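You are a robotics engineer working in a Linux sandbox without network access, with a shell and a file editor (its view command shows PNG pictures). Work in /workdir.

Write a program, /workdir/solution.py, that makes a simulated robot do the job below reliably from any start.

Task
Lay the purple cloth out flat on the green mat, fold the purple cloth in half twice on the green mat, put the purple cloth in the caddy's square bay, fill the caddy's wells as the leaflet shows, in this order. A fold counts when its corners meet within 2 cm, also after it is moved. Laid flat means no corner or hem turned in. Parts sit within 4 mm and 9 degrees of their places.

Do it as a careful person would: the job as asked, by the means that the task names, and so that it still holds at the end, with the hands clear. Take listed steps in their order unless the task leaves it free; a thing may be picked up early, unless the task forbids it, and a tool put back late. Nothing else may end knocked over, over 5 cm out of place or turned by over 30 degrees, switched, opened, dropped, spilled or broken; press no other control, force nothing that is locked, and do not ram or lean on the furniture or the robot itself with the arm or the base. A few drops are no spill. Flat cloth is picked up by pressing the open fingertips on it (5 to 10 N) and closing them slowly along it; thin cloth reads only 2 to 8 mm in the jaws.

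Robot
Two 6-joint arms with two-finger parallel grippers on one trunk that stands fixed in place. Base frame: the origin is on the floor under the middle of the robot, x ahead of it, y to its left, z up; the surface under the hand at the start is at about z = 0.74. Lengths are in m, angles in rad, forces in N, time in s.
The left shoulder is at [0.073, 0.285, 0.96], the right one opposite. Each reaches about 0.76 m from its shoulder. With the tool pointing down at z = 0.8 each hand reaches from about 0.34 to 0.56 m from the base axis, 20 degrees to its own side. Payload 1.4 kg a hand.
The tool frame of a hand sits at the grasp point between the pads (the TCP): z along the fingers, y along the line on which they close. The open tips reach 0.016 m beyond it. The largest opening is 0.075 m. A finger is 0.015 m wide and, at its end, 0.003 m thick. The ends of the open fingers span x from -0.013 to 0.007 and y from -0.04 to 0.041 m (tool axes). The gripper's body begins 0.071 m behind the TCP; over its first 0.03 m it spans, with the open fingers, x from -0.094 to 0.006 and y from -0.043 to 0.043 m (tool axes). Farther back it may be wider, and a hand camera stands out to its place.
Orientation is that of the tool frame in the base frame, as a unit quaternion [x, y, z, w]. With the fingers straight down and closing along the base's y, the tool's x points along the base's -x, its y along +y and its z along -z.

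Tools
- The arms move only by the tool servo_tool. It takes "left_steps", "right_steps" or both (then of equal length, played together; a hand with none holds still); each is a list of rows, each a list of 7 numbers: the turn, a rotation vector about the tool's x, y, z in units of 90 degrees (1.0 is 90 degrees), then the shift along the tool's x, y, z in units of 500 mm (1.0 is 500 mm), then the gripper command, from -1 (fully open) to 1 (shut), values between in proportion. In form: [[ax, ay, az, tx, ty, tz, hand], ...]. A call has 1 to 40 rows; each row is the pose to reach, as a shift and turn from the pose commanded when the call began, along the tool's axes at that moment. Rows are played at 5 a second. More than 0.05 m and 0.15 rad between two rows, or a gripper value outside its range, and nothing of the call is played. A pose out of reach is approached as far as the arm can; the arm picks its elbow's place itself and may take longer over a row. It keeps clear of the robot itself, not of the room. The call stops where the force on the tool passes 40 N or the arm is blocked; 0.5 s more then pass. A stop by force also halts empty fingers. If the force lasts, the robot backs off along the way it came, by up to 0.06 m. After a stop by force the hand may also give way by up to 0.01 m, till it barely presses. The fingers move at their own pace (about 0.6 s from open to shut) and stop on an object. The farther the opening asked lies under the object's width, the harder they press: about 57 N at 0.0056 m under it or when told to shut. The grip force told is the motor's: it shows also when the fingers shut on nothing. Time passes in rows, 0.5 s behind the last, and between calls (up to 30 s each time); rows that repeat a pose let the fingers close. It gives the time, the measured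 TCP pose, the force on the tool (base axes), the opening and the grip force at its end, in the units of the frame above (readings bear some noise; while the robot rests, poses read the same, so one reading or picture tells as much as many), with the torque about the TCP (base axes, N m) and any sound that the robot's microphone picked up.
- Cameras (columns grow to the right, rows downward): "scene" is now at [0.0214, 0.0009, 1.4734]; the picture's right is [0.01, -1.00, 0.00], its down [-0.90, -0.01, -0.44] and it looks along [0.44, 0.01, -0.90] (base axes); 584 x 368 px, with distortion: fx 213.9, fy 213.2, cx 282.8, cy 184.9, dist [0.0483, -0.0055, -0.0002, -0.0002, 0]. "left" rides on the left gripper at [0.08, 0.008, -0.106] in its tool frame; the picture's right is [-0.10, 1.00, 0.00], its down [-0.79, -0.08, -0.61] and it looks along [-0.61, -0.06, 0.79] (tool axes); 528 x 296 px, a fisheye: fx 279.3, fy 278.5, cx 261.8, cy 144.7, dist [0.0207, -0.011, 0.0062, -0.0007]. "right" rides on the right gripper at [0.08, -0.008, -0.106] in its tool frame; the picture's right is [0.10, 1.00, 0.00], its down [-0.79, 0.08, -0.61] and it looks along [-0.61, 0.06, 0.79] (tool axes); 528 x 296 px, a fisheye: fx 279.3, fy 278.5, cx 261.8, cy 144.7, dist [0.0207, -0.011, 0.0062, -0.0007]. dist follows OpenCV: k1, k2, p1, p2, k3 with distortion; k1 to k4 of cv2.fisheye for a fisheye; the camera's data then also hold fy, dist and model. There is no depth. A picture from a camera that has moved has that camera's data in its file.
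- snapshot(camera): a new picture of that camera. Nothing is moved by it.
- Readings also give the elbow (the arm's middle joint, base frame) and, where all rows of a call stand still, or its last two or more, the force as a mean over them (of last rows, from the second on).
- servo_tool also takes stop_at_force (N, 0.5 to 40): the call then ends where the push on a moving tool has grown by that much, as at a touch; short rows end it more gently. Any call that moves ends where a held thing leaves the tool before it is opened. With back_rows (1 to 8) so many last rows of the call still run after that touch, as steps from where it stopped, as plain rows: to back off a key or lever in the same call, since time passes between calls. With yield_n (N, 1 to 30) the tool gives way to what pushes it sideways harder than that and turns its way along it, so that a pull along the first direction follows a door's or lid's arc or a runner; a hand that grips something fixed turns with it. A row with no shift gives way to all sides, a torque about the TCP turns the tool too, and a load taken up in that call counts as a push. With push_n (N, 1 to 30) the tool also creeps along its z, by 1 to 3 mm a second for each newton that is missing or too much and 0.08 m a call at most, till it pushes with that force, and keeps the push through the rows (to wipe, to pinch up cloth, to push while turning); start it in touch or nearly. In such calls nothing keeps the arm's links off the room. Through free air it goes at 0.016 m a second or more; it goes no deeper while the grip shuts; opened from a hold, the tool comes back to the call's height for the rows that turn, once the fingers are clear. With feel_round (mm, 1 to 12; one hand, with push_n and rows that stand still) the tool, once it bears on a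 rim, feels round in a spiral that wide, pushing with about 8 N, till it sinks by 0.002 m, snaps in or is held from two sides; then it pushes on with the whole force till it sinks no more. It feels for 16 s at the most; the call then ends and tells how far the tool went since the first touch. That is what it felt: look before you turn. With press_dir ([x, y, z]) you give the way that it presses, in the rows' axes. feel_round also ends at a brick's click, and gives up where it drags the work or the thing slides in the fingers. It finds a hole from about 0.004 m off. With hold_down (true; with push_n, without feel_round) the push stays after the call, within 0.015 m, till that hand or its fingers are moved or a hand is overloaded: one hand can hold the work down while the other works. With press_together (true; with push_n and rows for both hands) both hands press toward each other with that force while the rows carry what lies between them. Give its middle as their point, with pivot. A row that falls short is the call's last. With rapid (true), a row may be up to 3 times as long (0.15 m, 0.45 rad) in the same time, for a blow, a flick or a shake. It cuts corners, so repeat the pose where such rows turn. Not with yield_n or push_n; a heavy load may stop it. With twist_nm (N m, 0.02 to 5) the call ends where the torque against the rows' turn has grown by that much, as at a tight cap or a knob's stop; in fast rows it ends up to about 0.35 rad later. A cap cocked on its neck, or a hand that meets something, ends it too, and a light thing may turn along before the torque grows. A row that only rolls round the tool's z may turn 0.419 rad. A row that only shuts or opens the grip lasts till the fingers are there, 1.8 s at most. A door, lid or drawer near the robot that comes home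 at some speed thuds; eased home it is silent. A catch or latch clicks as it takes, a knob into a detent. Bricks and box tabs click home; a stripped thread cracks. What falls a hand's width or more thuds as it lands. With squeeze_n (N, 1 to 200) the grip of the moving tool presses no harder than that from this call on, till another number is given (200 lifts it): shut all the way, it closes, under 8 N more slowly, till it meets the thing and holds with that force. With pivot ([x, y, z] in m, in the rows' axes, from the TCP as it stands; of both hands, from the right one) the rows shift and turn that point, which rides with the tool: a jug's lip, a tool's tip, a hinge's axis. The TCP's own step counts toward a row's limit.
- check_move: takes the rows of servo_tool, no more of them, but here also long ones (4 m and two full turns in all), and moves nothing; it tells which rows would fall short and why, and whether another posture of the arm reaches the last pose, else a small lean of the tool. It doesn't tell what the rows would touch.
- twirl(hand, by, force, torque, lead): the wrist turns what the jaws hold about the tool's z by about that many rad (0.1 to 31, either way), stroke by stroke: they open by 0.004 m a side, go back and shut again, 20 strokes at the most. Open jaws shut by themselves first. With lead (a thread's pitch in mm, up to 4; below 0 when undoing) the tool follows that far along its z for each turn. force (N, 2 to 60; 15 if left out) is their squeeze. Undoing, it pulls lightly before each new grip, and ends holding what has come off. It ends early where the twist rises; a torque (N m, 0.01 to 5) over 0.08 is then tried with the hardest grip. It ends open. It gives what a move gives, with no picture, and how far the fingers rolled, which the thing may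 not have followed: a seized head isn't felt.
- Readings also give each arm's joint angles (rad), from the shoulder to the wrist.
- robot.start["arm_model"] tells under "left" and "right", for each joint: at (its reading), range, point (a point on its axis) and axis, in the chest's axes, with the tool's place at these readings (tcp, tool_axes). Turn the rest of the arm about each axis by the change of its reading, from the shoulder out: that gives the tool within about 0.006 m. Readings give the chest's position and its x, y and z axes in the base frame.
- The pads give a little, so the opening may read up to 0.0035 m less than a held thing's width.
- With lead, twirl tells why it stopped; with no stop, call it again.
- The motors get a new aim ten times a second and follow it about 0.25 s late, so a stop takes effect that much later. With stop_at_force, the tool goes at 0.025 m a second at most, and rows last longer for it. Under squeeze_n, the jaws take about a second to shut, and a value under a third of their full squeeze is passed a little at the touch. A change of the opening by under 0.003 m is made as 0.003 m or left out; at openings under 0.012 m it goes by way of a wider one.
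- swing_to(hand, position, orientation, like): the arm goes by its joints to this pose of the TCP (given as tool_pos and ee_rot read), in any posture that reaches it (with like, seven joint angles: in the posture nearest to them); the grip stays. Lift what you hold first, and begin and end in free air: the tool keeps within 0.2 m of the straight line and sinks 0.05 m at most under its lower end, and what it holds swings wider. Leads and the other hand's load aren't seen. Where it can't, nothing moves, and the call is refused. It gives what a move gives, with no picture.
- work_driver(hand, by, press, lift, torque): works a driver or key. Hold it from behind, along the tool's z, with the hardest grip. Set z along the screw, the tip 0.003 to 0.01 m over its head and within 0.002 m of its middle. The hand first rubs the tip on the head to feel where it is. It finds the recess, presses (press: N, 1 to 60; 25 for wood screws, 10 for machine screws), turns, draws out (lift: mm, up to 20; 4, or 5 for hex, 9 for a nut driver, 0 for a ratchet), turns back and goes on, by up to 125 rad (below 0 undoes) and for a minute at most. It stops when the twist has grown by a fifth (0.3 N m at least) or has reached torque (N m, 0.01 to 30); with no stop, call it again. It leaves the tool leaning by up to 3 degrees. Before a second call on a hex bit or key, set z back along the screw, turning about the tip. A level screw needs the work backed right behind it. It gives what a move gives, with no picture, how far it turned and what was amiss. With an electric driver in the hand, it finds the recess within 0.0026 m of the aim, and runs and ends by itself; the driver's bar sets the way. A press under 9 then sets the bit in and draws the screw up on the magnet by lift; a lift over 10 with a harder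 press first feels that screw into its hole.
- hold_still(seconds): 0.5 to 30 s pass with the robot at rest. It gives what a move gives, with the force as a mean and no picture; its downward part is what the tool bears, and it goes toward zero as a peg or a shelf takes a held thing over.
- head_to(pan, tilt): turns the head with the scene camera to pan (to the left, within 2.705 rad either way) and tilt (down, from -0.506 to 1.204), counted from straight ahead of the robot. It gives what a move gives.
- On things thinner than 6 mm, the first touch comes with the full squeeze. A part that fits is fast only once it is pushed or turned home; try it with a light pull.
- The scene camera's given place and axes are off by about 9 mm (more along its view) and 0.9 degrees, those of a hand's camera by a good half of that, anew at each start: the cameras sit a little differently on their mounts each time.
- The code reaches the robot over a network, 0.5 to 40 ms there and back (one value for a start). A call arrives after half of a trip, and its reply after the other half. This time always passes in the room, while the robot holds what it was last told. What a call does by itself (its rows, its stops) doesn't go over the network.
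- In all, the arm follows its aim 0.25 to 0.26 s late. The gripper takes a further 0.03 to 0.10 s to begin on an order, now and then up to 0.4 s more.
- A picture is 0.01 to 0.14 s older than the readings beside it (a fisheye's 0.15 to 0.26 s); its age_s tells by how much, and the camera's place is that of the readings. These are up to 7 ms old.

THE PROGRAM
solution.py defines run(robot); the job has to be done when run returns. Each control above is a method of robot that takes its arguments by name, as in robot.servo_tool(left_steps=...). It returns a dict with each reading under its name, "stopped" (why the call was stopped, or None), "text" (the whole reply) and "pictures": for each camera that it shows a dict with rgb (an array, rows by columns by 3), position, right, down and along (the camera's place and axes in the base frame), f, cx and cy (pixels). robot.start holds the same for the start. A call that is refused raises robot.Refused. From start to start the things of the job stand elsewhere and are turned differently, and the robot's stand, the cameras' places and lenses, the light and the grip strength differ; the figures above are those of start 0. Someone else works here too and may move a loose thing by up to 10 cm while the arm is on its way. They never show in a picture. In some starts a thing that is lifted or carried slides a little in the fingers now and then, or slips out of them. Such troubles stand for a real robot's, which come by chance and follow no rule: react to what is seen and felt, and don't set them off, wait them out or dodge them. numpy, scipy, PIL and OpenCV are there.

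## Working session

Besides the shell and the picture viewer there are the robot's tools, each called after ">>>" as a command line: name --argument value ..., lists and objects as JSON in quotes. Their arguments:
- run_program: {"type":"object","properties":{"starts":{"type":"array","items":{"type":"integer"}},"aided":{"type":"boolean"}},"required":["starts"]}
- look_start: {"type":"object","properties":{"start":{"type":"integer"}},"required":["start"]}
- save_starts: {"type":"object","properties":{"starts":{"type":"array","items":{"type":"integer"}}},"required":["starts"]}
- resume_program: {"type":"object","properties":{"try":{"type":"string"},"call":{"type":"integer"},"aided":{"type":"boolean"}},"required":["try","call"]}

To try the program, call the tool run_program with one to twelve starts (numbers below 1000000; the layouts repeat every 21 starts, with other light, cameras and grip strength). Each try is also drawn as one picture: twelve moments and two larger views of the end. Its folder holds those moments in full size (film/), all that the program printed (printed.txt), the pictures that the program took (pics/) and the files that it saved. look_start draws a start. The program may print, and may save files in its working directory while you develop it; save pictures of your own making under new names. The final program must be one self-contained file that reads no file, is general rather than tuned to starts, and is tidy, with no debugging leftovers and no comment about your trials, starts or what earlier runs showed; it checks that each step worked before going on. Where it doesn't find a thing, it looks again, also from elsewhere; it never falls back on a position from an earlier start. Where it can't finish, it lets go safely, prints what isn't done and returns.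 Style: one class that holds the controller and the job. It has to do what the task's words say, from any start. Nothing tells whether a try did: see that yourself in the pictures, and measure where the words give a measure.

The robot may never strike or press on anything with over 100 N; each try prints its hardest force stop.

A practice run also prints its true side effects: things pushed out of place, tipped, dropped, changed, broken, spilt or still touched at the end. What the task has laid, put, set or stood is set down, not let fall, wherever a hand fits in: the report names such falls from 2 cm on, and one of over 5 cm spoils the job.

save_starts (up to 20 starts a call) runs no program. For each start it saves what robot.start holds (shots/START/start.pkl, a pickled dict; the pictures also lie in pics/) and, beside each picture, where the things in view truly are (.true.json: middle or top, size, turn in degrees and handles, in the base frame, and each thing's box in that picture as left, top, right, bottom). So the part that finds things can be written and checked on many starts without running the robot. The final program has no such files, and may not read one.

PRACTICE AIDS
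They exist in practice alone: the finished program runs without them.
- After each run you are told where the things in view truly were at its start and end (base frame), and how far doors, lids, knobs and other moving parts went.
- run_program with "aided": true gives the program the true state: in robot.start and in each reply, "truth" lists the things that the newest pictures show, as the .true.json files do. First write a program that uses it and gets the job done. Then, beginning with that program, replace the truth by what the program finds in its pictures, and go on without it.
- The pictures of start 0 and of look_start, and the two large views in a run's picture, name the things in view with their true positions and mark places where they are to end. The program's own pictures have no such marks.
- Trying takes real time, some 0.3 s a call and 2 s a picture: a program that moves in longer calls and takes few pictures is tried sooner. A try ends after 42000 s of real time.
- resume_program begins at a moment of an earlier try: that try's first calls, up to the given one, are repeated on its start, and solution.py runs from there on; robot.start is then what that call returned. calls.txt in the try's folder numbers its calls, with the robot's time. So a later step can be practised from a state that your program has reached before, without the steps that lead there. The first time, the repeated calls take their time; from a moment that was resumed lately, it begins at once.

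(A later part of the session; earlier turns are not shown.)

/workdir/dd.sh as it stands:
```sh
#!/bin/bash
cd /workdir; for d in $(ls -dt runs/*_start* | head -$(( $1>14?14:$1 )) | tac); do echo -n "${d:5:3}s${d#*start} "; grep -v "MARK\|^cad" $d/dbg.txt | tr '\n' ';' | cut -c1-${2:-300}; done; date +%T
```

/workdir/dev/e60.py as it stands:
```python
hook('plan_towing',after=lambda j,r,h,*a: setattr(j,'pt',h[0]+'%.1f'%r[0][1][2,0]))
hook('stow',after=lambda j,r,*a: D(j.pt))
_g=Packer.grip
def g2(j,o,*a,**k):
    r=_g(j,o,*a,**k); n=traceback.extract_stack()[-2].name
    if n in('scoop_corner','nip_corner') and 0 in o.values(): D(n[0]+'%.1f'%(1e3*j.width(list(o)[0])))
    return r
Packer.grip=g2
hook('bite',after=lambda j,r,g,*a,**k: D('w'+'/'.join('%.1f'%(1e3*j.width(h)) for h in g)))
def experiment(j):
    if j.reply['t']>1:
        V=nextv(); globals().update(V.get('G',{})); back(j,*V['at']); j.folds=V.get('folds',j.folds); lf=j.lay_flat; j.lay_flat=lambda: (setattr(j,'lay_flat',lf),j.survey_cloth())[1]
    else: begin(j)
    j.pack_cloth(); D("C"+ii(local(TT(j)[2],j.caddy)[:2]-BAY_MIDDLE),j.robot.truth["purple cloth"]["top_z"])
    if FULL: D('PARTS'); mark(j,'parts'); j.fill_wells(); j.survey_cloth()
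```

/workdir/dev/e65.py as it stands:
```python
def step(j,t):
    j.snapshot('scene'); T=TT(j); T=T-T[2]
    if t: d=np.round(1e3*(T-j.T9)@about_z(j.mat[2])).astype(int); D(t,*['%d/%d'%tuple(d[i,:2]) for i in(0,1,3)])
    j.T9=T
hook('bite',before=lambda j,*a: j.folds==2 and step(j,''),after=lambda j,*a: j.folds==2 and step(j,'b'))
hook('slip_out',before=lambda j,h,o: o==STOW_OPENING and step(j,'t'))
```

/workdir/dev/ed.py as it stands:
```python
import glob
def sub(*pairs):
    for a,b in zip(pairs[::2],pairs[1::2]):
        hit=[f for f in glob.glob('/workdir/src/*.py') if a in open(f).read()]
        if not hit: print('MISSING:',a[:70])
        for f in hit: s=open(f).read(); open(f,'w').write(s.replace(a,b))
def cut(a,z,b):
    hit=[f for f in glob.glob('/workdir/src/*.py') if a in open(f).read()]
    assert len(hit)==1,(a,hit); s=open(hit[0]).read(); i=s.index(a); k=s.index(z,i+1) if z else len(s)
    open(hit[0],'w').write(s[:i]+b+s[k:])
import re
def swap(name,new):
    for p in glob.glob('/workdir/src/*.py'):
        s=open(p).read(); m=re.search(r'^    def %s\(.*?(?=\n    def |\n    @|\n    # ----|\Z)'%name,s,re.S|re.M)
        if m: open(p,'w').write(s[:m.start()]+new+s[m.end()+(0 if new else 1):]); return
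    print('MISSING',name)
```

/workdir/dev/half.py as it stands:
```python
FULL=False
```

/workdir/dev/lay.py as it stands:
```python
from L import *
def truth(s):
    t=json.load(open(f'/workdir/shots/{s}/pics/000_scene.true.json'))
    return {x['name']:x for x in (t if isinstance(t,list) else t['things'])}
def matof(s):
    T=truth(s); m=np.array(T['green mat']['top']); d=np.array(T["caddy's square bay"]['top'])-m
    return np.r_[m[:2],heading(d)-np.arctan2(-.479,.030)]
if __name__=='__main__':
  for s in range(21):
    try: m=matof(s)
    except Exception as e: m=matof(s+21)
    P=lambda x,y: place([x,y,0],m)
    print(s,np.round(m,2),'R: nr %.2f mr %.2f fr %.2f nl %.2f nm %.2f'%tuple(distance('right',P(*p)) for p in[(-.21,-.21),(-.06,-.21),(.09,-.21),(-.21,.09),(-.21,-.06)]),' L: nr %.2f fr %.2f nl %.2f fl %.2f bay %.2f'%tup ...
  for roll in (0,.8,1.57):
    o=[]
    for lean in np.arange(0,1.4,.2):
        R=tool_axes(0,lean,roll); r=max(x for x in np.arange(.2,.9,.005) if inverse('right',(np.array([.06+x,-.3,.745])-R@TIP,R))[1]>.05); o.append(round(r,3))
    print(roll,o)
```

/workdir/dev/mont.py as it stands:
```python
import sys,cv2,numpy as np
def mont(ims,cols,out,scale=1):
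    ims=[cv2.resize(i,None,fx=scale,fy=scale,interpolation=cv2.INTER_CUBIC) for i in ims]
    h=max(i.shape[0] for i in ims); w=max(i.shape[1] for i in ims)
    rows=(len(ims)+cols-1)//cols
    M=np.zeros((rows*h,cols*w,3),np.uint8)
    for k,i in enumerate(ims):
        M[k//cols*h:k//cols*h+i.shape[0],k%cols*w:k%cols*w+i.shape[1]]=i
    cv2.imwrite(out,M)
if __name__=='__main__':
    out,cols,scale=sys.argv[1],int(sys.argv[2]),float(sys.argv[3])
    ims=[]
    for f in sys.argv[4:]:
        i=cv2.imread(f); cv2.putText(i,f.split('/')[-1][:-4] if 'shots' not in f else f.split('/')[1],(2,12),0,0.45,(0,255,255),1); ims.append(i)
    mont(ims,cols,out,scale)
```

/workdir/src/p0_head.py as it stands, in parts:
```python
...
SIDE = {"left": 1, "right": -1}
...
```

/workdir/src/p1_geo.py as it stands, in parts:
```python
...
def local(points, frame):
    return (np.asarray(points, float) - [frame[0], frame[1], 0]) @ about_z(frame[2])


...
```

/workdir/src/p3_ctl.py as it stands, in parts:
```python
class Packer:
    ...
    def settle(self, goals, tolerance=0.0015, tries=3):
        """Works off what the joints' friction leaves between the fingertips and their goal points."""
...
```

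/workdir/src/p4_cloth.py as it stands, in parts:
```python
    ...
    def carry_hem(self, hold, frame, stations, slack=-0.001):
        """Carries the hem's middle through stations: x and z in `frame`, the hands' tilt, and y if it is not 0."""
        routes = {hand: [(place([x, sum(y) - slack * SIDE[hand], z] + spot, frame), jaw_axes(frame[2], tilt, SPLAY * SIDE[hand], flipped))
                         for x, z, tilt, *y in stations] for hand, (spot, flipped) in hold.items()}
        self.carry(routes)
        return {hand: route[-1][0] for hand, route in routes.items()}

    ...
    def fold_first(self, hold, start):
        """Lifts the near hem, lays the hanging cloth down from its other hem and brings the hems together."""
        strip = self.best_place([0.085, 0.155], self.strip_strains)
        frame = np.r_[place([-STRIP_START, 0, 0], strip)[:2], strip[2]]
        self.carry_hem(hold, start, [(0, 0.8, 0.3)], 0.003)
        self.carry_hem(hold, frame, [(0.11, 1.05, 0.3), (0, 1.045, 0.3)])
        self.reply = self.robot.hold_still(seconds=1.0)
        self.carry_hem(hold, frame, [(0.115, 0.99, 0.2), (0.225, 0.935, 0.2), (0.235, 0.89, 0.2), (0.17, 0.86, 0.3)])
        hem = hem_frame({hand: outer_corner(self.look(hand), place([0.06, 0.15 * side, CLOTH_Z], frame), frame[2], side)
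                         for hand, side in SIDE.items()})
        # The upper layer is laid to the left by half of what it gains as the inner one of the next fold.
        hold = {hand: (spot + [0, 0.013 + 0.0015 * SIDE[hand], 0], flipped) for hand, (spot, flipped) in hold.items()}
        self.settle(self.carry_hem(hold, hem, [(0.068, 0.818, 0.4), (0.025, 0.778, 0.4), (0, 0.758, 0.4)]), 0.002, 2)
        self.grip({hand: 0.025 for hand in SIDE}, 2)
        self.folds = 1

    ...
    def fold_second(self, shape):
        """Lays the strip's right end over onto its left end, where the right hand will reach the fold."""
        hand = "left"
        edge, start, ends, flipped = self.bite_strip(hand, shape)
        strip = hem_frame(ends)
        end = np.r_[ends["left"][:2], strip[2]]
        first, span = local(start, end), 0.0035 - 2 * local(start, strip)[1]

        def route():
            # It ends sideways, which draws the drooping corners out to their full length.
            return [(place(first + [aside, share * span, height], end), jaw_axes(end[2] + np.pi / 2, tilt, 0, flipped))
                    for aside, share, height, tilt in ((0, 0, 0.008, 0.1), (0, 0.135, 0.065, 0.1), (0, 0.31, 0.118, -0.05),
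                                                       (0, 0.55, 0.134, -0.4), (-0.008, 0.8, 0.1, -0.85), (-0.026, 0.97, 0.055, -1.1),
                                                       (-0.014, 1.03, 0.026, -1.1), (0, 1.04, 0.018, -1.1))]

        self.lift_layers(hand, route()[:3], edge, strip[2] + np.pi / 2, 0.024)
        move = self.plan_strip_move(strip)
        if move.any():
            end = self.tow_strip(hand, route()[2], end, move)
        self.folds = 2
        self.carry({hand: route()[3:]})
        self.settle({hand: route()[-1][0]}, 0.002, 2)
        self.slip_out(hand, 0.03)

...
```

```bash
cd /workdir && cat dev/devtools.py dev/ca.py dev/t86.py dev/t83.py; ./dd.sh 12 420
```

```text
# ======== development harness ========
import pickle, os, sys, time, traceback
np.set_printoptions(precision=4,suppress=True,linewidth=170)
_dbg=open('dbg.txt','w') if not globals().get('OFFLINE') else sys.stdout
import builtins
def D(*a): builtins.print(*a,file=_dbg,flush=True)
if not globals().get('OFFLINE'): print=lambda t: D(t.replace('Trying again, as ','')[:-1])
class Spy:
    def __init__(s,robot): s.r=robot; s.start=robot.start; s.Refused=robot.Refused; s.n=0; s.pics=[]; s.lag=[]; s.truth={}; s.take(robot.start); s.job=None
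    def take(s,r):
        for t in r.get('truth') or []: s.truth[t['name']]=t
    def __getattr__(s,k):
        def f(**a):
            r=getattr(s.r,k)(**a); s.n+=1; s.take(r)
            if k=='servo_tool': s.lag+=[np.r_[SIDE[h],len(a[h+'_steps']),s.job.command[h],np.delete(r[h+'_joint angles'],2),r[h+'_force'],r[h+'_tool_pos']] for h in SIDE if h+'_steps' in a and h not in s.job.adrift and not r['stopped']]
            if k=='snapshot': s.pics.append(dict(n=s.n,cam=a['camera'],pic=r['pictures'][a['camera']],reply={k:v for k,v in s.job.reply.items() if k!='pictures'},truth=r.get('truth')))
            elif r.get('stopped') or any('out of reach' in x for x in r): D('!%d'%s.n,(r.get('stopped') or '').split(';')[0][15:].replace(' (right hand):','r').replace(' (left hand):','l').replace('the ','')[:22],*[x[0]+':'+r[x].split(': ')[-1].replace('the arm would ','')[:17] for x in r if 'out of reach' in x])
            if 'blocked' in (r.get('stopped') or ''): D(r['stopped'],r['left_force'],r['right_force'],r['left_tool_pos'],r['left_joint angles'],s.job.command['left'])
            return r
        return f
def state(j): return {k:({PARTS.index(p):f for p,f in v.items()} if k=='poses' else [PARTS.index(p) for p in v] if k=='seated' else v) for k,v in j.__dict__.items() if k not in('robot','reply','held','ruled_out','lost','last_view','lay_flat','bite')}
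def mark(j,tag):
    pickle.dump(state(j),open(f'state_{tag}.pkl','wb')); D('MARK',tag,j.robot.n,'t',round(j.reply['t']))
def restore(j,path):
    j.adrift=set(); j.__dict__.update(pickle.load(open(path,'rb')))
    j.poses={PARTS[i]:f for i,f in j.poses.items()}; j.poses.update({PARTS[i]:(f,np.eye(3)) for i,f in j.__dict__.pop('feet',{}).items()}); j.seated=[PARTS[i] for i in j.seated]
    if j.gaze is None: j.gaze=j.pan=heading(place([0,-.2,0],j.mat))
    if 'aim' in j.__dict__: j.command={h:inverse(h,p)[0] for h,p in j.__dict__.pop('aim').items()}
def keep(j,view,tag=''):
    [e for e in j.robot.pics if e['pic']['rgb'] is view.rgb][0].update(pose=view.pose,tag=tag,hidden=view.hidden>0,tool=getattr(view,'tool',None),mat=j.mat,caddy=j.caddy); return view
def true_mat(j):
    T=j.robot.truth; m=np.array(T['green mat']['top']); d=np.array(T["caddy's square bay"]['top'])-m
    if not hasattr(j,'tm'): j.tm=np.r_[m[:2],heading(d)-np.arctan2(-.479,.030)]
    return j.tm
def mine(j,P): return place(local(P,true_mat(j)),j.mat)
def cloth(j,tag=''):
    keep(j,j.scene(),tag); c=j.robot.truth.get('purple cloth')
    if c: D(tag,'corners',np.round(local(c['own_corners'],true_mat(j))*1e3).astype(int).tolist(),'open',c['lies_open'],'top',c['top_z']); return mine(j,c['own_corners'])
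def run(robot):
    spy=Spy(robot); j=Packer(spy); spy.job=j
    try: experiment(j)
    except Exception as e: D('EXC',repr(e),[f'{f.name}:{f.lineno}' for f in traceback.extract_tb(e.__traceback__) if f.name not in('g','run')])
    np.save('lag.npy',spy.lag); pickle.dump(spy.pics,open('log.pkl','wb')); mark(j,'end'); robot.head_to(pan=2.5,tilt=-.4)
    with suppress(Exception): j.rise(*SIDE); j.swing({h:(arm_base(h)+[0,.4*SIDE[h],.25],tool_axes(1.6*SIDE[h],1.3)) for h in SIDE})
    [robot.snapshot(camera=c) for c in('scene','left','right')]
def TT(j): return mine(j,j.robot.truth['purple cloth']['own_corners'])
def gaps(j,tag=''):
    P=np.round(local(TT(j),j.mat)*1e3).astype(int)[:,:2]; f=lambda v:'%d/%d'%tuple(v)
    D(tag+('A%s B%s'%(f(P[0]-P[3]),f(P[1]-P[2])) if j.folds==1 else 'A%s B%s D%s M%d'%(f(P[0]-P[2]),f(P[1]-P[2]),f(P[3]-P[2]),round(cdist(P,P).max()))))
def _sc(j,s):
    keep(j,s.view,'Xc%d'%j.folds); n=j.robot.n; pickle.dump(state(j),open(f'state_{n}.pkl','wb')); z=cloth_box(s,j.mat[2])[1]; c=j.robot.truth['purple cloth']; T=TT(j)
    if c['lies_open']>.6: D('@%d'%n,'open',c['lies_open'],'s%.0f'%(1e3*np.linalg.norm(T-np.roll(T,1,0),axis=1).min())+('' if j.lies_flat(s) else ' NOTFLAT'))
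    elif j.folds: gaps(j,'@%d '%n+('' if j.looks_folded(s) else 'ODD%s%.2f '%(ii(z),s.area/z.prod())))
hook('survey_cloth',after=_sc)

def begin(j):
    j.park(); j.find_mat(); true_mat(j); TC(j)
    for h in SIDE: j.calibrate(h); j.park(h)
    j.survey_table(); j.sheet=j.best_place([.15,.15],j.sheet_strains)
def bayshot(j):
    h='right'; j.rise(h); j.swing({h:j.viewpoint(h,place([.02,.061,.76],j.caddy),.3)},{h:FULL_OPENING}); keep(j,j.look(h),'XBay')
    D('C'+ii(local(TT(j)[2],j.caddy)[:2]-BAY_MIDDLE),'top',j.robot.truth['purple cloth']['top_z'])
def _t0(j,*a): j.snapshot('left'); j.T0=TT(j)
def _t1(j,r,h,raised,end,shift):
    T=TT(j); a=local(j.T0,end); b=local(T,r); D('tow%.0f'%(1e3*np.linalg.norm(shift))+ii(local(at_height(r,0),end)[:2])+'%.0fdeg'%np.degrees(r[2]-end[2]))
hook('tow_strip',before=_t0,after=_t1)
from lay import *
import sys
for d in sorted(sum([glob.glob('/workdir/runs/'+p) for p in sys.argv[1].split(',')],[])):
    s=int(d.split('start')[1])%21; o=[]; C0=None
    try: tm=matof(s)
    except Exception: tm=matof(s+21)
    for e in load(d):
        t=e.get('tag','')
        if t.startswith(('Xc1','left_behind','tow_strip','Xc2')):
            T=place(local([x for x in e['truth'] if x['name']=='purple cloth'][0]['own_corners'],tm),e['mat'])
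            if C0 is None: f=heading(T[2]-T[3])-np.pi/2; C0=T[2]
            g=lambda v:1e3*v@about_z(f)
            o.append('%s%.0f'%(t[0],g(T[1]-T[2])[1]))
            if t[0]=='l': tip=e['tool'][0]+e['tool'][1]@TIP; o.append('(C%.0f w%.1f zA%.0f zD%.0f xA%.0f xD%.0f)'%(g(T[2]-C0)[1],1e3*e['reply']['left_gripper_width'],g(T[0]-tip)[2],g(T[3]-tip)[2],-np.linalg.norm(g(T[0]-tip)[:2]),-np.linalg.norm(g(T[3]-tip)[:2])))
    print(d[-3:],*o)
from lay import *
import re,sys
rows=[]
for d in sorted([d for d in glob.glob('/workdir/runs/'+sys.argv[1]) if ' M' in open(d+'/dbg.txt').read()]):
    t=open(d+'/dbg.txt').read(); f1=re.search(r'@\d+ A(-?\d+)/(-?\d+) B(-?\d+)/(-?\d+)\n',t); f2=re.search(r'A(-?\d+)/(-?\d+) B\S+ D(-?\d+)/(-?\d+) M',t)
    L=load(d); e=[e for e in L if e.get('tag','').startswith('fold_first r')][0]; s=int(d.split('start')[1])%21; e2=[x for x in L if x.get('tag')=='Xc1'][0]
    try: tm=matof(s)
    except Exception: tm=matof(s+21)
    cc=lambda e: place(local([x for x in e['truth'] if x['name']=='purple cloth'][0]['own_corners'],tm),e['mat'])
    T=cc(e); T2=cc(e2); p,R=e['tool']; tip=p+R@TIP; fr=np.r_[T[3,:2],heading(T[2]-T[3])-np.pi/2]
    lag=np.load(d+'/lag.npy'); lag=lag[lag[:,0]<0]; k=np.linalg.norm(lag[:,-3:]-e['reply']['right_tool_pos'],axis=1).argmin()
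    err=pickle.load(open(d+'/state_%d.pkl'%e2['n'],'rb'))['errors']['right']; out=[]
    for r in lag[k+1:k+5]:
        P,A=true_pose('right',r[8:14],err); q=local(P+A@TIP,fr)
        if q[2]<.8: out.append('%.0f/%.0f'%(1e3*q[0],1e3*q[2]-741))
    sh=cloth_shape(vw(e2),e['mat'],np.arange(-0.36,0.36,0.002),np.arange(-0.72,0.4,0.002),.755); E=local(sh.edge,fr); far=E[(E[:,0]>.1)&(np.abs(E[:,1]-.04)<.02),0].mean()
    g=lambda m,y: 1e3*E[m&(np.abs(E[:,1]-y)<.02),0].mean(); out=['mid %.0f left %.0f bow %.0f CD %.0f AB %.0f'%(g(E[:,0]>.1,.15),g(E[:,0]>.1,.26),g(E[:,0]<.05,.15),1e3*np.linalg.norm(T2[2]-T2[3]),1e3*np.linalg.norm(T2[0]-T2[1])),*out[-1:]]
    u=int(f2[1])-int(f2[3]); rows.append((u,'%s f1 %s u%d look %.0f/%.0f Dmove %.0f crease %.0f'%(d[-3:],f1[1],u,1e3*local(tip,fr)[0],1e3*tip[2]-741,1e3*local(T2[3],fr)[0],1e3*far),*out))
for r in sorted(rows): print(*r[1:])
181s169 n7.5;s2.6;@80 open 1.0 s288;w6.0/2.3;@108 A-2/14 B4/11;w8.3;@138 A4/16 B9/5 D5/2 M16;w8.6;b -1/0 -1/0 -3/-3;t -4/-10 -4/-6 0/-10;r-0.2;@165 A-1/7 B4/0 D2/-9 M16;C(-88 67) 0.788;
181s170 n3.5;!57  r:meet the other ar;s2.7;@80 open 1.0 s292;w2.4/2.7;@112 A-7/17 B0/11;w7.3;tow138(-16 -132)-2deg;@152 A-8/13 B7/13 D0/18 M18;w8.6;b 0/0 0/-1 -3/-3;t -6/-1 -2/-3 -2/-5;r-0.5;@178 A-14/13 B5/9 D-6/11 M19;C(-71 64) 0.779;
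181s173 n3.3;!56  r:meet the other ar;s2.6;@78 open 1.0 s292;w2.6/3.0;@111 A2/19 B1/16;w6.7;tow148(-8 -126)-4deg;@149 A-14/-3 B7/14 D7/9 M27;w8.9;b -1/-1 -1/1 -4/-5;t -1/-3 -3/-4 -4/-6;r-0.4;@176 A-16/-7 B3/11 D-3/-2 M26;C(-72 74) 0.78;
181s175 n6.7;s3.0;@76 open 1.0 s293;w2.8;@96 open 0.99 s290;w7.1/2.5;@127 A5/21 B0/8;w6.4;tow163(-32 -155)1deg;@166 A5/20 B1/11 D7/18 M21;w8.0;b 0/0 1/1 1/-2;t -14/-8 -7/-3 -13/-5;r-0.3;@191 A-10/12 B-5/10 D-6/11 M16;C(-77 55) 0.779;
181s162 n6.2;s2.6;@77 open 1.0 s295;w4.8/2.6;@109 A10/14 B3/10;w4.8;tow143(-22 -133)1deg;@145 A-3/14 B4/14 D-3/16 M16;w8.2;b -1/3 1/1 -3/2;t -9/-1 -2/-4 -11/-3;r-0.6;@177 A-13/15 B3/12 D-17/15 M23;C(-66 61) 0.779;
181s171 n3.4;s2.9;@78 open 1.0 s292;w3.1/2.9;@110 A1/10 B-2/5;w4.6;tow150(-14 -143)4deg;@150 A5/9 B-1/5 D2/1 M10;w7.7;b -1/1 0/2 -2/0;t -11/-3 -5/-2 -10/-9;r-0.5;@183 A-6/6 B-6/5 D-10/-8 M15;C(-72 66) 0.782;
181s163 n7.0;s2.9;@78 open 1.0 s292;w2.6/3.1;@110 A-8/16 B2/12;w7.7;tow40(-1 -32)1deg;@147 A-16/1 B13/7 D8/2 M30;w8.8;b -1/0 0/0 -1/-3;t 3/5 -1/-7 0/-6;r-0.3;@173 A-14/6 B12/0 D7/-7 M27;C(-50 76) 0.793;
181s172 n7.2;s2.7;@77 open 1.0 s285;w2.4/3.0;@112 A-1/20 B3/18;w6.6;tow151(-11 -142)0deg;@151 A-3/10 B6/21 D6/23 M24;w8.4;b -1/0 0/0 -3/-2;t -3/5 -2/-5 -2/0;r-0.6;@181 A-7/15 B4/16 D2/22 M22;C(-64 65) 0.78;
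181s176 WRONG alloy (-25 3) U;n7.4;s2.6;@79 open 0.99 s292;w3.0/3.7;@112 A1/16 B2/11;w4.4;tow160(-22 -164)6deg;@149 A2/17 B0/13 D0/19 M19;w8.1;b 0/0 0/0 -2/0;t -6/-1 -1/-1 -3/-2;r-0.5;@174 A-5/15 B-1/13 D-5/17 M18;C(-64 65) 0.779;
181s166 n7.2;s2.4;@74 open 1.0 s297;w3.2;@89 open 0.9 s275 NOTFLAT;w2.8/4.0;@122 A5/16 B7/16;w4.4;tow168(-25 -151)0deg;@161 A-20/11 B12/20 D4/15 M33;w8.4;b 0/0 0/0 -6/-4;t -5/-2 0/-10 -1/-1;r-0.5;@189 A-24/9 B12/10 D-4/11 M36;C(-56 77) 0.78;
181s180 n3.4;s2.8;@77 open 1.0 s286;w2.8/2.6;@110 A1/13 B-1/7;w7.2;@142 A-3/8 B0/4 D-3/-3 M11;w8.6;b 0/0 0/0 -4/-4;t -3/-3 0/-2 -1/-2;r-0.2;@168 A-7/6 B0/2 D-8/-7 M13;C(-63 73) 0.78;
181s174 n7.7;s3.8;n2.4;n2.4;@115 open 1.0 s293;w2.4/2.4;@145 A4/13 B2/9;w7.0;@178 A5/16 B2/8 D1/17 M17;w8.0;b -1/0 0/0 -3/-3;t -5/0 -3/0 2/-1;r-0.2;@205 A-1/15 B-2/9 D0/14 M15;C(-87 52) 0.779;
03:05:50
```

```bash
cd /workdir/dev && python3 t83.py '181_*'; python3 t86.py '181_*'; cat t75.py lay.py; sed -n 120,150p ../src/p4_cloth.py | tail -8; grep -n "def hem_spot" -A8 ../src/*.py; grep -n "def hem_frame" -A6 ../src/*.py
```

```text
163 f1 -8 u-24 look 101/112 Dmove 0 crease 136 mid 137 left 143 bow -18 CD 300 AB 295 16/17
166 f1 5 u-24 look 98/115 Dmove 0 crease 135 mid 136 left 142 bow -16 CD 300 AB 299 14/17
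173 f1 2 u-21 look 96/108 Dmove 0 crease 135 mid 134 left 143 bow -15 CD 299 AB 296 14/16
172 f1 -1 u-9 look 112/113 Dmove 0 crease 139 mid 136 left 142 bow -16 CD 297 AB 295 14/17
170 f1 -7 u-8 look 97/123 Dmove 0 crease 139 mid 136 left 142 bow -16 CD 301 AB 294 16/15
175 f1 5 u-2 look 133/123 Dmove 0 crease 142 mid 138 left 145 bow -14 CD 301 AB 288 20/18
169 f1 -2 u-1 look 125/115 Dmove 0 crease 142 mid 139 left 145 bow -14 CD 300 AB 297 22/19
162 f1 10 u0 look 106/123 Dmove 1 crease 145 mid 143 left 143 bow -15 CD 301 AB 298 18/15
180 f1 1 u0 look 129/116 Dmove 0 crease 142 mid 139 left 143 bow -15 CD 300 AB 295 16/15
176 f1 1 u2 look 128/120 Dmove 0 crease 142 mid 139 left 142 bow -15 CD 300 AB 295 20/16
171 f1 1 u3 look 126/116 Dmove 0 crease 142 mid 139 left 143 bow -16 CD 301 AB 296 17/15
174 f1 4 u4 look 133/117 Dmove 0 crease 144 mid 142 left 146 bow -11 CD 299 AB 295 20/16
162 X10 l10 (C0 w4.8 zA22 zD-3 xA-51 xD-45) t10 t10 X14 X11
163 X11 l9 (C0 w7.3 zA11 zD1 xA-74 xD-47) t9 t4 X6 X-1
166 X16 l17 (C-1 w4.0 zA9 zD24 xA-78 xD-44) t17 t15 X20 X11
169 X12 l4 (C0 w4.4 zA15 zD16 xA-60 xD-50) X5 X-1
170 X11 l9 (C0 w6.5 zA21 zD-7 xA-59 xD-44) t9 t9 X12 X8
171 X5 l4 (C0 w4.3 zA18 zD18 xA-52 xD-48) t4 t4 X5 X6
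172 X18 l18 (C0 w4.2 zA4 zD16 xA-63 xD-48) t18 t18 X19 X15
173 X16 l14 (C0 w4.8 zA-4 zD13 xA-82 xD-50) t14 t12 X13 X10
174 X9 l7 (C0 w6.6 zA23 zD-12 xA-53 xD-46) X8 X9
175 X8 l8 (C-2 w4.1 zA22 zD13 xA-52 xD-44) t8 t9 X11 X10
176 X11 l11 (C0 w4.4 zA25 zD-17 xA-51 xD-46) t11 t12 X13 X13
180 X8 l4 (C0 w6.0 zA19 zD16 xA-58 xD-52) X4 X2
import sys,glob,pickle,cv2,numpy as np
from mont import *
ims=[]
for pat in sys.argv[1].split(','):
  for d in sorted(glob.glob('/workdir/runs/'+pat)):
    for e in pickle.load(open(d+'/log.pkl','rb')):
        if any(e.get('tag','').startswith(t) for t in sys.argv[2].split(',')):
            i=np.clip(e['pic']['rgb'][...,::-1]*1.3,0,255).astype(np.uint8).copy()
            if len(sys.argv)>5: x0,y0,x1,y1=map(int,sys.argv[5].split(',')); i=i[y0:y1,x0:x1].copy()
            cv2.putText(i,d.split('start')[1]+' '+e['tag'][:8]+' %d'%e['n'],(2,10),0,.35,(0,255,255)); ims.append(i)
mont(ims,int(sys.argv[3]),'/workdir/view/a.png',float(sys.argv[4]))
from L import *
def truth(s):
    t=json.load(open(f'/workdir/shots/{s}/pics/000_scene.true.json'))
    return {x['name']:x for x in (t if isinstance(t,list) else t['things'])}
def matof(s):
    T=truth(s); m=np.array(T['green mat']['top']); d=np.array(T["caddy's square bay"]['top'])-m
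    return np.r_[m[:2],heading(d)-np.arctan2(-.479,.030)]
if __name__=='__main__':
  for s in range(21):
    try: m=matof(s)
    except Exception as e: m=matof(s+21)
    P=lambda x,y: place([x,y,0],m)
    print(s,np.round(m,2),'R: nr %.2f mr %.2f fr %.2f nl %.2f nm %.2f'%tuple(distance('right',P(*p)) for p in[(-.21,-.21),(-.06,-.21),(.09,-.21),(-.21,.09),(-.21,-.06)]),' L: nr %.2f fr %.2f nl %.2f fl %.2f bay %.2f'%tuple(distance('left',P(*p)) for p in[(-.21,-.21),(.09,-.21),(-.21,.09),(.09,.09),(.03,-.479)]),'Rbay %.2f'%distance('right',P(.03,-.479)), 'nl x %.2f'%P(-.21,.09)[0])
  for roll in (0,.8,1.57):
    o=[]
    for lean in np.arange(0,1.4,.2):
        R=tool_axes(0,lean,roll); r=max(x for x in np.arange(.2,.9,.005) if inverse('right',(np.array([.06+x,-.3,.745])-R@TIP,R))[1]>.05); o.append(round(r,3))
    print(roll,o)
        # A corner under the robot's shoulder plate is seen cut off.
        least = 0.915 if corners[:, 0].min() > 0.195 else 0.88
        return (min(*sides, *diagonals) > least * CLOTH_SIDE and shape.area > 0.9 * CLOTH_SIDE ** 2
                and np.abs(local(corners, self.mat)[:, :2]).max() < MAT_HALF)

    def draw_away(self, shape):
        """Pulls the open cloth by a far corner till the near one is clear of the robot's body. Gives its outline."""
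        for _ in range(2):
../src/p1_geo.py:60:def hem_spot(hand, offset, facing):
../src/p1_geo.py-61-    """The spot that lies at `offset` from a hem's corner, as seen from the hem's middle (x into the cloth)."""
../src/p1_geo.py-62-    x, y, _ = offset @ about_z(facing)
../src/p1_geo.py-63-    return np.array([x, y + SIDE[hand] * CLOTH_SIDE / 2, 0])
../src/p1_geo.py-64-
../src/p1_geo.py-65-
../src/p1_geo.py-66-def towing_track(start, trailing, end, oversteer):
../src/p1_geo.py-67-    """Stations (x, y, heading of the tail) for towing the folded cloth down the y axis so that it arrives straight."""
../src/p1_geo.py-68-    head, track = at_height(start, 0), []
../src/p1_geo.py:55:def hem_frame(corners):
../src/p1_geo.py-56-    """The frame at the middle of a hem, with y from its right to its left corner."""
../src/p1_geo.py-57-    return np.r_[(corners["left"] + corners["right"])[:2] / 2, heading(corners["left"] - corners["right"]) - np.pi / 2]
../src/p1_geo.py-58-
../src/p1_geo.py-59-
../src/p1_geo.py-60-def hem_spot(hand, offset, facing):
../src/p1_geo.py-61-    """The spot that lies at `offset` from a hem's corner, as seen from the hem's middle (x into the cloth)."""
```

```bash
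cd /workdir && grep -n "^def " src/p2_vis.py | tr '\n' ' ' | cut -c1-1500; sed -n '/^def cloth_shape/,/^def hem_shadow/p' src/p2_vis.py
```

```text
3:def half_level(core, strength): 11:def make_view(picture): 31:def project(view, points, pose=None): 48:def rays(view, pixels): 57:def on_plane(view, pixels, z): 62:def sample(image, pixels, outside=0): 70:def grid(frame, xs, ys, z): 75:def image_normals(view, points, directions, pose=None): 82:def find_edges(view, pixels, normals, reach, kind): 118:def match_edges(view, edges, reach, pose=None): 129:def mat_edges(frame): 134:def caddy_edges(frame, eye, seated=()): 159:def finger_edges(opening): 168:def hand_mask(view, mount, opening): 179:def fit_edges(view, pose_for, edges_for, spread, reaches, blur=0.4, start=0.0): 200:def search_edges(view, pose_for, edges_for, spread, reaches, rings): 207:def cloth_shape(view, frame, xs, ys, z): 236:def hem_shadow(view, a, b): 249:def cloth_near(view, point, half=0.08): 257:def corner_near(view, point, outward, within=0.035): 267:def outer_corner(view, point, facing, side): 275:def edge_near(view, point, inward): 281:def corner_at(corner, z): 287:def cloth_box(shape, yaw): 300:def caddy_guess(view, mat): 317:def part_radius(part, share): 321:def edge_field(view, blur): 329:def part_misfit(view, part, feet, axis): 366:def part_guesses(views, part, spots, headings): 378:def part_mask(view, part, pose): 388:def part_edges(part, eye): 404:def fit_part(view, part, pose, spread, reach=0.005): 
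def cloth_shape(view, frame, xs, ys, z):
    """The cloth's outline, area and corners within a patch of the table, or None."""
    points, step = grid(frame, xs, ys, z), xs[1] - xs[0]
    pixels = project(view, points)
    hidden = sample(view.hidden, pixels, 1) > 0
    hidden[[0, -1]] = hidden[:, [0, -1]] = True
    mask = ((sample(view.purple, pixels) > 0.5) & ~hidden).astype(np.uint8)
    contours = cv2.findContours(mask, cv2.RETR_EXTERNAL, cv2.CHAIN_APPROX_NONE)[0]
    contour = max(contours, key=cv2.contourArea, default=None)
    if contour is None or cv2.contourArea(contour) * step ** 2 < 0.0004:
        return None
    mask = cv2.drawContours(np.zeros(mask.shape, np.float32), [contour], -1, 1, -1)
    columns, rows = contour[:, 0].T
    disc = cv2.getStructuringElement(cv2.MORPH_ELLIPSE, (2 * round(0.016 / step) + 1,) * 2).astype(np.float32)
    share = cv2.filter2D(mask, -1, disc / disc.sum())[rows, columns]
    inside = cv2.filter2D(mask[..., None] * points, -1, disc / disc.sum())[rows, columns] / share[:, None]
    free = cv2.distanceTransform((~hidden).astype(np.uint8), cv2.DIST_L2, 3)[rows, columns] * step > 0.008
    edge, corners = points[rows, columns], []
    for i in np.argsort(share):
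        near = np.linalg.norm(edge - edge[i], axis=1) < 0.022
        if share[i] > 0.49:
            break
        if free[i] and share[i] <= share[near].min():
            corners.append(Corner(edge[i], unit(at_height(edge[i] - inside[i], 0)), share[i], view.pose[0]))
        free &= ~near
    return SimpleNamespace(edge=edge, corners=corners, area=mask.sum() * step ** 2,
                           middle=points[mask > 0].mean(0), view=view)


def hem_shadow(view, a, b):
```

```bash
cd /workdir/dev && for r in 167 174 175 176 177 178 179 180; do echo $r; python3 t83.py "${r}_*" 2>&1 | cut -c1-75 | tail -12; done | head -70
```

```text
167
128 f1 -3 u-23 look 94/114 Dmove 0 crease 135 mid 137 left 143 bow -16 CD 3
145 f1 1 u-21 look 96/118 Dmove 0 crease 136 mid 136 left 144 bow -15 CD 29
140 f1 -14 u-17 look 89/115 Dmove -0 crease 137 mid 133 left 143 bow -18 CD
142 f1 -7 u-15 look 95/112 Dmove 0 crease 137 mid 141 left 143 bow -17 CD 3
131 f1 3 u-14 look 87/120 Dmove 0 crease 136 mid 136 left 143 bow -17 CD 29
135 f1 -8 u-14 look 88/118 Dmove 0 crease 136 mid 141 left 145 bow -16 CD 3
143 f1 -6 u-11 look 89/123 Dmove -2 crease 135 mid 135 left 143 bow -22 CD 
137 f1 7 u-10 look 97/109 Dmove 0 crease 139 mid 142 left 143 bow -16 CD 29
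146 f1 6 u-6 look 101/117 Dmove 0 crease 140 mid 139 left 143 bow -16 CD 29
134 f1 -8 u-5 look 83/119 Dmove 0 crease 136 mid 129 left 143 bow -19 CD 30
130 f1 8 u-3 look 101/121 Dmove -1 crease 139 mid 139 left 144 bow -16 CD 2
136 f1 3 u2 look 83/114 Dmove 0 crease 142 mid 139 left 144 bow -18 CD 299 
174
165 f1 -2 u-76 look 129/116 Dmove 0 crease 142 mid 140 left 145 bow -13 CD 
163 f1 -4 u-25 look 89/108 Dmove 0 crease 126 mid 129 left 144 bow -18 CD 2
166 f1 5 u-24 look 100/113 Dmove 0 crease 137 mid 140 left 143 bow -16 CD 3
161 f1 -6 u-10 look 123/115 Dmove 0 crease 141 mid 140 left 143 bow -16 CD 
153 f1 0 u-6 look 132/116 Dmove 0 crease 142 mid 142 left 146 bow -13 CD 29
159 f1 -1 u0 look 127/116 Dmove 0 crease 140 mid 139 left 143 bow -16 CD 30
164 f1 10 u3 look 110/121 Dmove 0 crease 144 mid 141 left 142 bow -14 CD 29
168 f1 1 u3 look 126/114 Dmove 0 crease 143 mid 140 left 143 bow -15 CD 300
154 f1 7 u5 look 130/111 Dmove 0 crease 145 mid 141 left 143 bow -14 CD 301
152 f1 -3 u9 look 93/116 Dmove 0 crease 139 mid 142 left 144 bow -15 CD 299
167 f1 3 u12 look 141/115 Dmove 0 crease 143 mid 138 left 143 bow -14 CD 29
175
Traceback (most recent call last):
  File "/workdir/dev/t83.py", line 6, in <module>
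    L=load(d); e=[e for e in L if e.get('tag','').startswith('fold_first r'
                 ~~~~~~~~~~~~~~~~~~~~~~~~~~~~~~~~~~~~~~~~~~~~~~~~~~~~~~~~~~
IndexError: list index out of range
176
Traceback (most recent call last):
  File "/workdir/dev/t83.py", line 6, in <module>
    L=load(d); e=[e for e in L if e.get('tag','').startswith('fold_first r'
                 ~~~~~~~~~~~~~~~~~~~~~~~~~~~~~~~~~~~~~~~~~~~~~~~~~~~~~~~~~~
IndexError: list index out of range
177
Traceback (most recent call last):
  File "/workdir/dev/t83.py", line 6, in <module>
    L=load(d); e=[e for e in L if e.get('tag','').startswith('fold_first r'
                 ~~~~~~~~~~~~~~~~~~~~~~~~~~~~~~~~~~~~~~~~~~~~~~~~~~~~~~~~~~
IndexError: list index out of range
178
Traceback (most recent call last):
  File "/workdir/dev/t83.py", line 6, in <module>
    L=load(d); e=[e for e in L if e.get('tag','').startswith('fold_first r'
                 ~~~~~~~~~~~~~~~~~~~~~~~~~~~~~~~~~~~~~~~~~~~~~~~~~~~~~~~~~~
IndexError: list index out of range
179
Traceback (most recent call last):
  File "/workdir/dev/t83.py", line 6, in <module>
    L=load(d); e=[e for e in L if e.get('tag','').startswith('fold_first r'
                 ~~~~~~~~~~~~~~~~~~~~~~~~~~~~~~~~~~~~~~~~~~~~~~~~~~~~~~~~~~
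IndexError: list index out of range
180
Traceback (most recent call last):
  File "/workdir/dev/t83.py", line 6, in <module>
    L=load(d); e=[e for e in L if e.get('tag','').startswith('fold_first r'
                 ~~~~~~~~~~~~~~~~~~~~~~~~~~~~~~~~~~~~~~~~~~~~~~~~~~~~~~~~~~
IndexError: list index out of range
```

```bash
cd /workdir/dev && python3 - <<'P'
from ed import *
sub('0.013 + 0.0015 * SIDE[hand]','0.0105 + 0.002 * SIDE[hand]',
'''        self.settle(self.carry_hem(hold, hem, [(0.068, 0.818, 0.4), (0.025, 0.778, 0.4), (0, 0.758, 0.4)]), 0.002, 2)''',
'''        stations = (0.165, 0.875, 0.25), (0.115, 0.848, 0.3), (0.068, 0.818, 0.4), (0.025, 0.778, 0.4), (0, 0.758, 0.4)
        self.settle(self.carry_hem(hold, hem, stations), 0.002, 2)''',
'0.0035 - 2 * local(start, strip)[1]','-0.001 - 2 * local(start, strip)[1]',
'(-0.026, 0.97, 0.055, -1.1)','(-0.022, 0.97, 0.055, -1.1)','(-0.014, 1.03, 0.026, -1.1), (0, 1.04, 0.018, -1.1)','(-0.01, 1.03, 0.026, -1.1), (0.003, 1.04, 0.018, -1.1)')
P
cd .. && ./mk.sh dev/cl.py dev/pa.py dev/ca.py dev/half.py dev/e60.py dev/e65.py; python3 -c "print([189+k for k in (5,16,19,2,4,15,17,9,10,0,13,11)])"
```

```text
NO ATTR pt 2182
[194, 205, 208, 191, 193, 204, 206, 198, 199, 189, 202, 200]
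```

>>> run_program --starts '[194,205,208,191,193,204,206,198,199,189,202,200]' --aided true

```text
start 194: the program ran to its end; ended at 286 s after 179 calls; force stops 0; side effects: none; picture: runs/182_start194/film.png
truly, at the start (base frame, m): purple cloth middle [0.496, 0.03, 0.749], its own corners [[0.598, -0.005, 0.762], [0.313, 0.033, 0.766], [0.369, 0.037, 0.748], [0.652, 0.101, 0.743]], 43% lying open; green mat top [0.483, 0.324, 0.741], turned -77.0 degrees; caddy's square bay top [0.617, -0.136, 0.745], turned -77.0 degrees; wax tin middle [0.435, -0.325, 0.76], turned 78.0 degrees; chrome paste tin middle [0.519, -0.397, 0.76], turned 119.0 degrees; alloy polish bottle middle [0.332, -0.085, 0.782], turned -128.0 degrees; touch-up paint bottle middle [0.457, -0.171, 0.77], turned 120.0 degrees; visor spray bottle middle [0.402, -0.161, 0.785], turned -155.0 degrees; saddle soap bottle middle [0.453, -0.089, 0.78], turned -150.0 degrees; spoke brush middle [0.43, -0.229, 0.777], turned -91.0 degrees
truly, at the end (base frame, m):

start 205: the program ran to its end; ended at 282 s after 180 calls; force stops 0; side effects: none; picture: runs/182_start205/film.png
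truly, at the start (base frame, m): purple cloth middle [0.491, -0.181, 0.749], its own corners [[0.589, -0.226, 0.762], [0.309, -0.16, 0.766], [0.366, -0.162, 0.748], [0.654, -0.126, 0.743]], 43% lying open; green mat top [0.507, 0.113, 0.741], turned -83.0 degrees; caddy's square bay top [0.595, -0.358, 0.745], turned -83.0 degrees; wax tin middle [0.443, -0.524, 0.76], turned 32.0 degrees; chrome paste tin middle [0.367, -0.46, 0.76], turned -83.0 degrees; alloy polish bottle middle [0.317, -0.226, 0.782], turned -176.0 degrees; touch-up paint bottle middle [0.448, -0.423, 0.77], turned -144.0 degrees; visor spray bottle middle [0.449, -0.604, 0.785], turned -143.0 degrees; saddle soap bottle middle [0.365, -0.396, 0.78], turned 143.0 degrees; spoke brush middle [0.441, -0.335, 0.777], turned 30.0 degrees
truly, at the end (base frame, m):

start 208: the program ran to its end; ended at 21 s after 20 calls; force stops 0; side effects: none; picture: runs/182_start208/film.png
truly, at the start (base frame, m): purple cloth middle [0.477, 0.059, 0.749], its own corners [[0.584, 0.065, 0.762], [0.306, -0.009, 0.766], [0.357, 0.016, 0.748], [0.594, 0.184, 0.743]], 43% lying open; green mat top [0.352, 0.326, 0.741], turned -55.0 degrees; caddy's square bay top [0.651, -0.049, 0.745], turned -55.0 degrees; wax tin middle [0.549, -0.165, 0.76], turned -64.0 degrees; chrome paste tin middle [0.569, -0.356, 0.76], turned 127.0 degrees; alloy polish bottle middle [0.506, -0.255, 0.782], turned -2.0 degrees; touch-up paint bottle middle [0.423, -0.13, 0.77], turned 67.0 degrees; visor spray bottle middle [0.578, -0.227, 0.785], turned 84.0 degrees; saddle soap bottle middle [0.474, -0.201, 0.78], turned 53.0 degrees; spoke brush middle [0.474, -0.079, 0.777], turned 132.0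 degrees
truly, at the end (base frame, m):

start 191: the program ran to its end; ended at 297 s after 183 calls; force stops 1, the hardest at 42 N; side effects: none; picture: runs/182_start191/film.png
truly, at the start (base frame, m): purple cloth middle [0.501, 0.01, 0.749], its own corners [[0.594, -0.045, 0.762], [0.322, 0.05, 0.766], [0.378, 0.042, 0.748], [0.668, 0.048, 0.743]], 43% lying open; green mat top [0.548, 0.301, 0.741], turned -89.0 degrees; caddy's square bay top [0.585, -0.177, 0.745], turned -89.0 degrees; wax tin middle [0.412, -0.128, 0.76], turned -57.0 degrees; chrome paste tin middle [0.372, -0.392, 0.76], turned -126.0 degrees; alloy polish bottle middle [0.427, -0.319, 0.782], turned -61.0 degrees; touch-up paint bottle middle [0.361, -0.295, 0.77], turned 110.0 degrees; visor spray bottle middle [0.364, -0.221, 0.785], turned -42.0 degrees; saddle soap bottle middle [0.31, -0.083, 0.78], turned 64.0 degrees; spoke brush middle [0.422, -0.212, 0.777], turned 42.0 degrees
truly, at the end (base frame, m):

start 193: the program ran to its end; ended at 322 s after 187 calls; force stops 0; side effects: none; picture: runs/182_start193/film.png
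truly, at the start (base frame, m): purple cloth middle [0.485, 0.067, 0.749], its own corners [[0.561, -0.01, 0.762], [0.322, 0.151, 0.766], [0.375, 0.129, 0.748], [0.656, 0.061, 0.743]], 43% lying open; green mat top [0.604, 0.336, 0.741], turned -104.0 degrees; caddy's square bay top [0.519, -0.136, 0.745], turned -104.0 degrees; wax tin middle [0.35, -0.135, 0.76], turned 37.0 degrees; chrome paste tin middle [0.296, -0.302, 0.76], turned -45.0 degrees; alloy polish bottle middle [0.336, -0.237, 0.782], turned -118.0 degrees; touch-up paint bottle middle [0.283, -0.121, 0.77], turned 80.0 degrees; visor spray bottle middle [0.225, -0.309, 0.785], turned 80.0 degrees; saddle soap bottle middle [0.289, -0.025, 0.78], turned -131.0 degrees; spoke brush middle [0.202, -0.25, 0.777], turned 137.0 degrees; caddy middle [0.504, -0.195, 0.755], turned -104.0 degrees
truly, at the end (base frame, m):

start 204: the program ran to its end; ended at 295 s after 184 calls; force stops 0; side effects: none; picture: runs/182_start204/film.png
truly, at the start (base frame, m): purple cloth middle [0.52, 0.054, 0.749], its own corners [[0.604, -0.013, 0.762], [0.348, 0.118, 0.766], [0.402, 0.103, 0.748], [0.69, 0.069, 0.743]], 43% lying open; green mat top [0.606, 0.336, 0.741], turned -97.0 degrees; caddy's square bay top [0.577, -0.143, 0.745], turned -97.0 degrees; wax tin middle [0.334, -0.17, 0.76], turned -175.0 degrees; chrome paste tin middle [0.393, -0.343, 0.76], turned -31.0 degrees; alloy polish bottle middle [0.401, -0.262, 0.782], turned 119.0 degrees; touch-up paint bottle middle [0.326, -0.303, 0.77], turned -99.0 degrees; visor spray bottle middle [0.313, -0.243, 0.785], turned 140.0 degrees; saddle soap bottle middle [0.358, -0.074, 0.78], turned 42.0 degrees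; spoke brush middle [0.417, -0.145, 0.777], turned -44.0 degrees; caddy middle [0.57, -0.203, 0.755], turned -97.0 degrees
truly, at the end (base frame, m):

start 206: the program ran to its end; ended at 310 s after 185 calls; force stops 0; side effects: none; picture: runs/182_start206/film.png
truly, at the start (base frame, m): purple cloth middle [0.489, 0.094, 0.749], its own corners [[0.573, 0.027, 0.762], [0.317, 0.157, 0.766], [0.371, 0.142, 0.748], [0.659, 0.109, 0.743]], 43% lying open; green mat top [0.574, 0.376, 0.741], turned -97.0 degrees; caddy's square bay top [0.547, -0.103, 0.745], turned -97.0 degrees; wax tin middle [0.394, -0.046, 0.76], turned 115.0 degrees; chrome paste tin middle [0.305, -0.215, 0.76], turned 105.0 degrees; alloy polish bottle middle [0.362, -0.145, 0.782], turned 16.0 degrees; touch-up paint bottle middle [0.297, -0.124, 0.77], turned 53.0 degrees; visor spray bottle middle [0.376, -0.301, 0.785], turned -156.0 degrees; saddle soap bottle middle [0.306, -0.041, 0.78], turned -69.0 degrees; spoke brush middle [0.387, -0.24, 0.777], turned -69.0 degrees; caddy middle [0.54, -0.163, 0.755], turned -97.0 degrees
truly, at the end (base frame, m):

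start 198: the program ran to its end; ended at 406 s after 246 calls; force stops 0; side effects: none; picture: runs/182_start198/film.png
truly, at the start (base frame, m): purple cloth middle [0.444, 0.077, 0.749], its own corners [[0.552, 0.077, 0.762], [0.27, 0.02, 0.766], [0.322, 0.042, 0.748], [0.568, 0.195, 0.743]], 43% lying open; green mat top [0.335, 0.351, 0.741], turned -58.0 degrees; caddy's square bay top [0.612, -0.041, 0.745], turned -58.0 degrees; wax tin middle [0.456, -0.142, 0.76], turned 160.0 degrees; chrome paste tin middle [0.543, -0.28, 0.76], turned -63.0 degrees; alloy polish bottle middle [0.486, -0.214, 0.782], turned 154.0 degrees; touch-up paint bottle middle [0.546, -0.206, 0.77], turned -146.0 degrees; visor spray bottle middle [0.487, -0.337, 0.785], turned -43.0 degrees; saddle soap bottle middle [0.374, -0.101, 0.78], turned -163.0 degrees; spoke brush middle [0.415, -0.217, 0.777], turned 168.0 degrees
truly, at the end (base frame, m):

start 199: the program ran to its end; ended at 295 s after 176 calls; force stops 0; side effects: none; picture: runs/182_start199/film.png
truly, at the start (base frame, m): purple cloth middle [0.482, 0.069, 0.749], its own corners [[0.571, 0.008, 0.762], [0.306, 0.12, 0.766], [0.362, 0.109, 0.748], [0.652, 0.096, 0.743]], 43% lying open; green mat top [0.548, 0.356, 0.741], turned -93.0 degrees; caddy's square bay top [0.554, -0.123, 0.745], turned -93.0 degrees; wax tin middle [0.314, -0.125, 0.76], turned -27.0 degrees; chrome paste tin middle [0.35, -0.248, 0.76], turned -39.0 degrees; alloy polish bottle middle [0.312, -0.05, 0.782], turned 32.0 degrees; touch-up paint bottle middle [0.354, -0.328, 0.77], turned 153.0 degrees; visor spray bottle middle [0.404, -0.327, 0.785], turned -62.0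 degrees; saddle soap bottle middle [0.417, -0.05, 0.78], turned 150.0 degrees; spoke brush middle [0.394, -0.154, 0.777], turned 117.0 degrees; caddy middle [0.551, -0.184, 0.755], turned -93.0 degrees
truly, at the end (base frame, m):

start 189: the program ran to its end; ended at 332 s after 207 calls; force stops 0; side effects: none; picture: runs/182_start189/film.png
truly, at the start (base frame, m): purple cloth middle [0.394, -0.103, 0.749], its own corners [[0.497, -0.137, 0.762], [0.211, -0.103, 0.766], [0.267, -0.099, 0.748], [0.549, -0.03, 0.743]], 43% lying open; green mat top [0.376, 0.191, 0.741], turned -77.0 degrees; caddy's square bay top [0.517, -0.268, 0.745], turned -77.0 degrees; wax tin middle [0.315, -0.39, 0.76], turned 96.0 degrees; chrome paste tin middle [0.383, -0.455, 0.76], turned -109.0 degrees; alloy polish bottle middle [0.378, -0.337, 0.782], turned -143.0 degrees; touch-up paint bottle middle [0.245, -0.412, 0.77], turned -130.0 degrees; visor spray bottle middle [0.303, -0.475, 0.785], turned 6.0 degrees; saddle soap bottle middle [0.279, -0.33, 0.78], turned 141.0 degrees; spoke brush middle [0.24, -0.201, 0.777], turned -31.0 degrees; caddy middle [0.531, -0.327, 0.755], turned -77.0 degrees
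truly, at the end (base frame, m):

start 202: the program ran to its end; ended at 288 s after 178 calls; force stops 0; side effects: none; picture: runs/182_start202/film.png
truly, at the start (base frame, m): purple cloth middle [0.466, -0.227, 0.749], its own corners [[0.565, -0.271, 0.762], [0.284, -0.21, 0.766], [0.341, -0.21, 0.748], [0.628, -0.17, 0.744]], 42% lying open; green mat top [0.499, 0.062, 0.741], turned -82.0 degrees; caddy's square bay top [0.593, -0.408, 0.745], turned -82.0 degrees; wax tin middle [0.367, -0.499, 0.76], turned 136.0 degrees; chrome paste tin middle [0.439, -0.627, 0.76], turned 69.0 degrees; alloy polish bottle middle [0.345, -0.366, 0.782], turned -81.0 degrees; touch-up paint bottle middle [0.451, -0.516, 0.77], turned -21.0 degrees; visor spray bottle middle [0.41, -0.563, 0.785], turned -87.0 degrees; saddle soap bottle middle [0.43, -0.404, 0.78], turned 171.0 degrees; spoke brush middle [0.334, -0.569, 0.777], turned 102.0 degrees
truly, at the end (base frame, m):

start 200: the program ran to its end; ended at 286 s after 178 calls; force stops 0; side effects: none; picture: runs/182_start200/film.png
truly, at the start (base frame, m): purple cloth middle [0.531, -0.209, 0.749], its own corners [[0.628, -0.255, 0.762], [0.349, -0.187, 0.766], [0.405, -0.189, 0.748], [0.693, -0.155, 0.743]], 43% lying open; green mat top [0.549, 0.085, 0.741], turned -83.0 degrees; caddy's square bay top [0.633, -0.387, 0.745], turned -83.0 degrees; wax tin middle [0.412, -0.489, 0.76], turned 68.0 degrees; chrome paste tin middle [0.462, -0.358, 0.76], turned -9.0 degrees; alloy polish bottle middle [0.499, -0.573, 0.782], turned 27.0 degrees; touch-up paint bottle middle [0.444, -0.639, 0.77], turned 32.0 degrees; visor spray bottle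 middle [0.435, -0.583, 0.785], turned -165.0 degrees; saddle soap bottle middle [0.396, -0.343, 0.78], turned -105.0 degrees; spoke brush middle [0.495, -0.501, 0.777], turned 171.0 degrees
truly, at the end (base frame, m):
```

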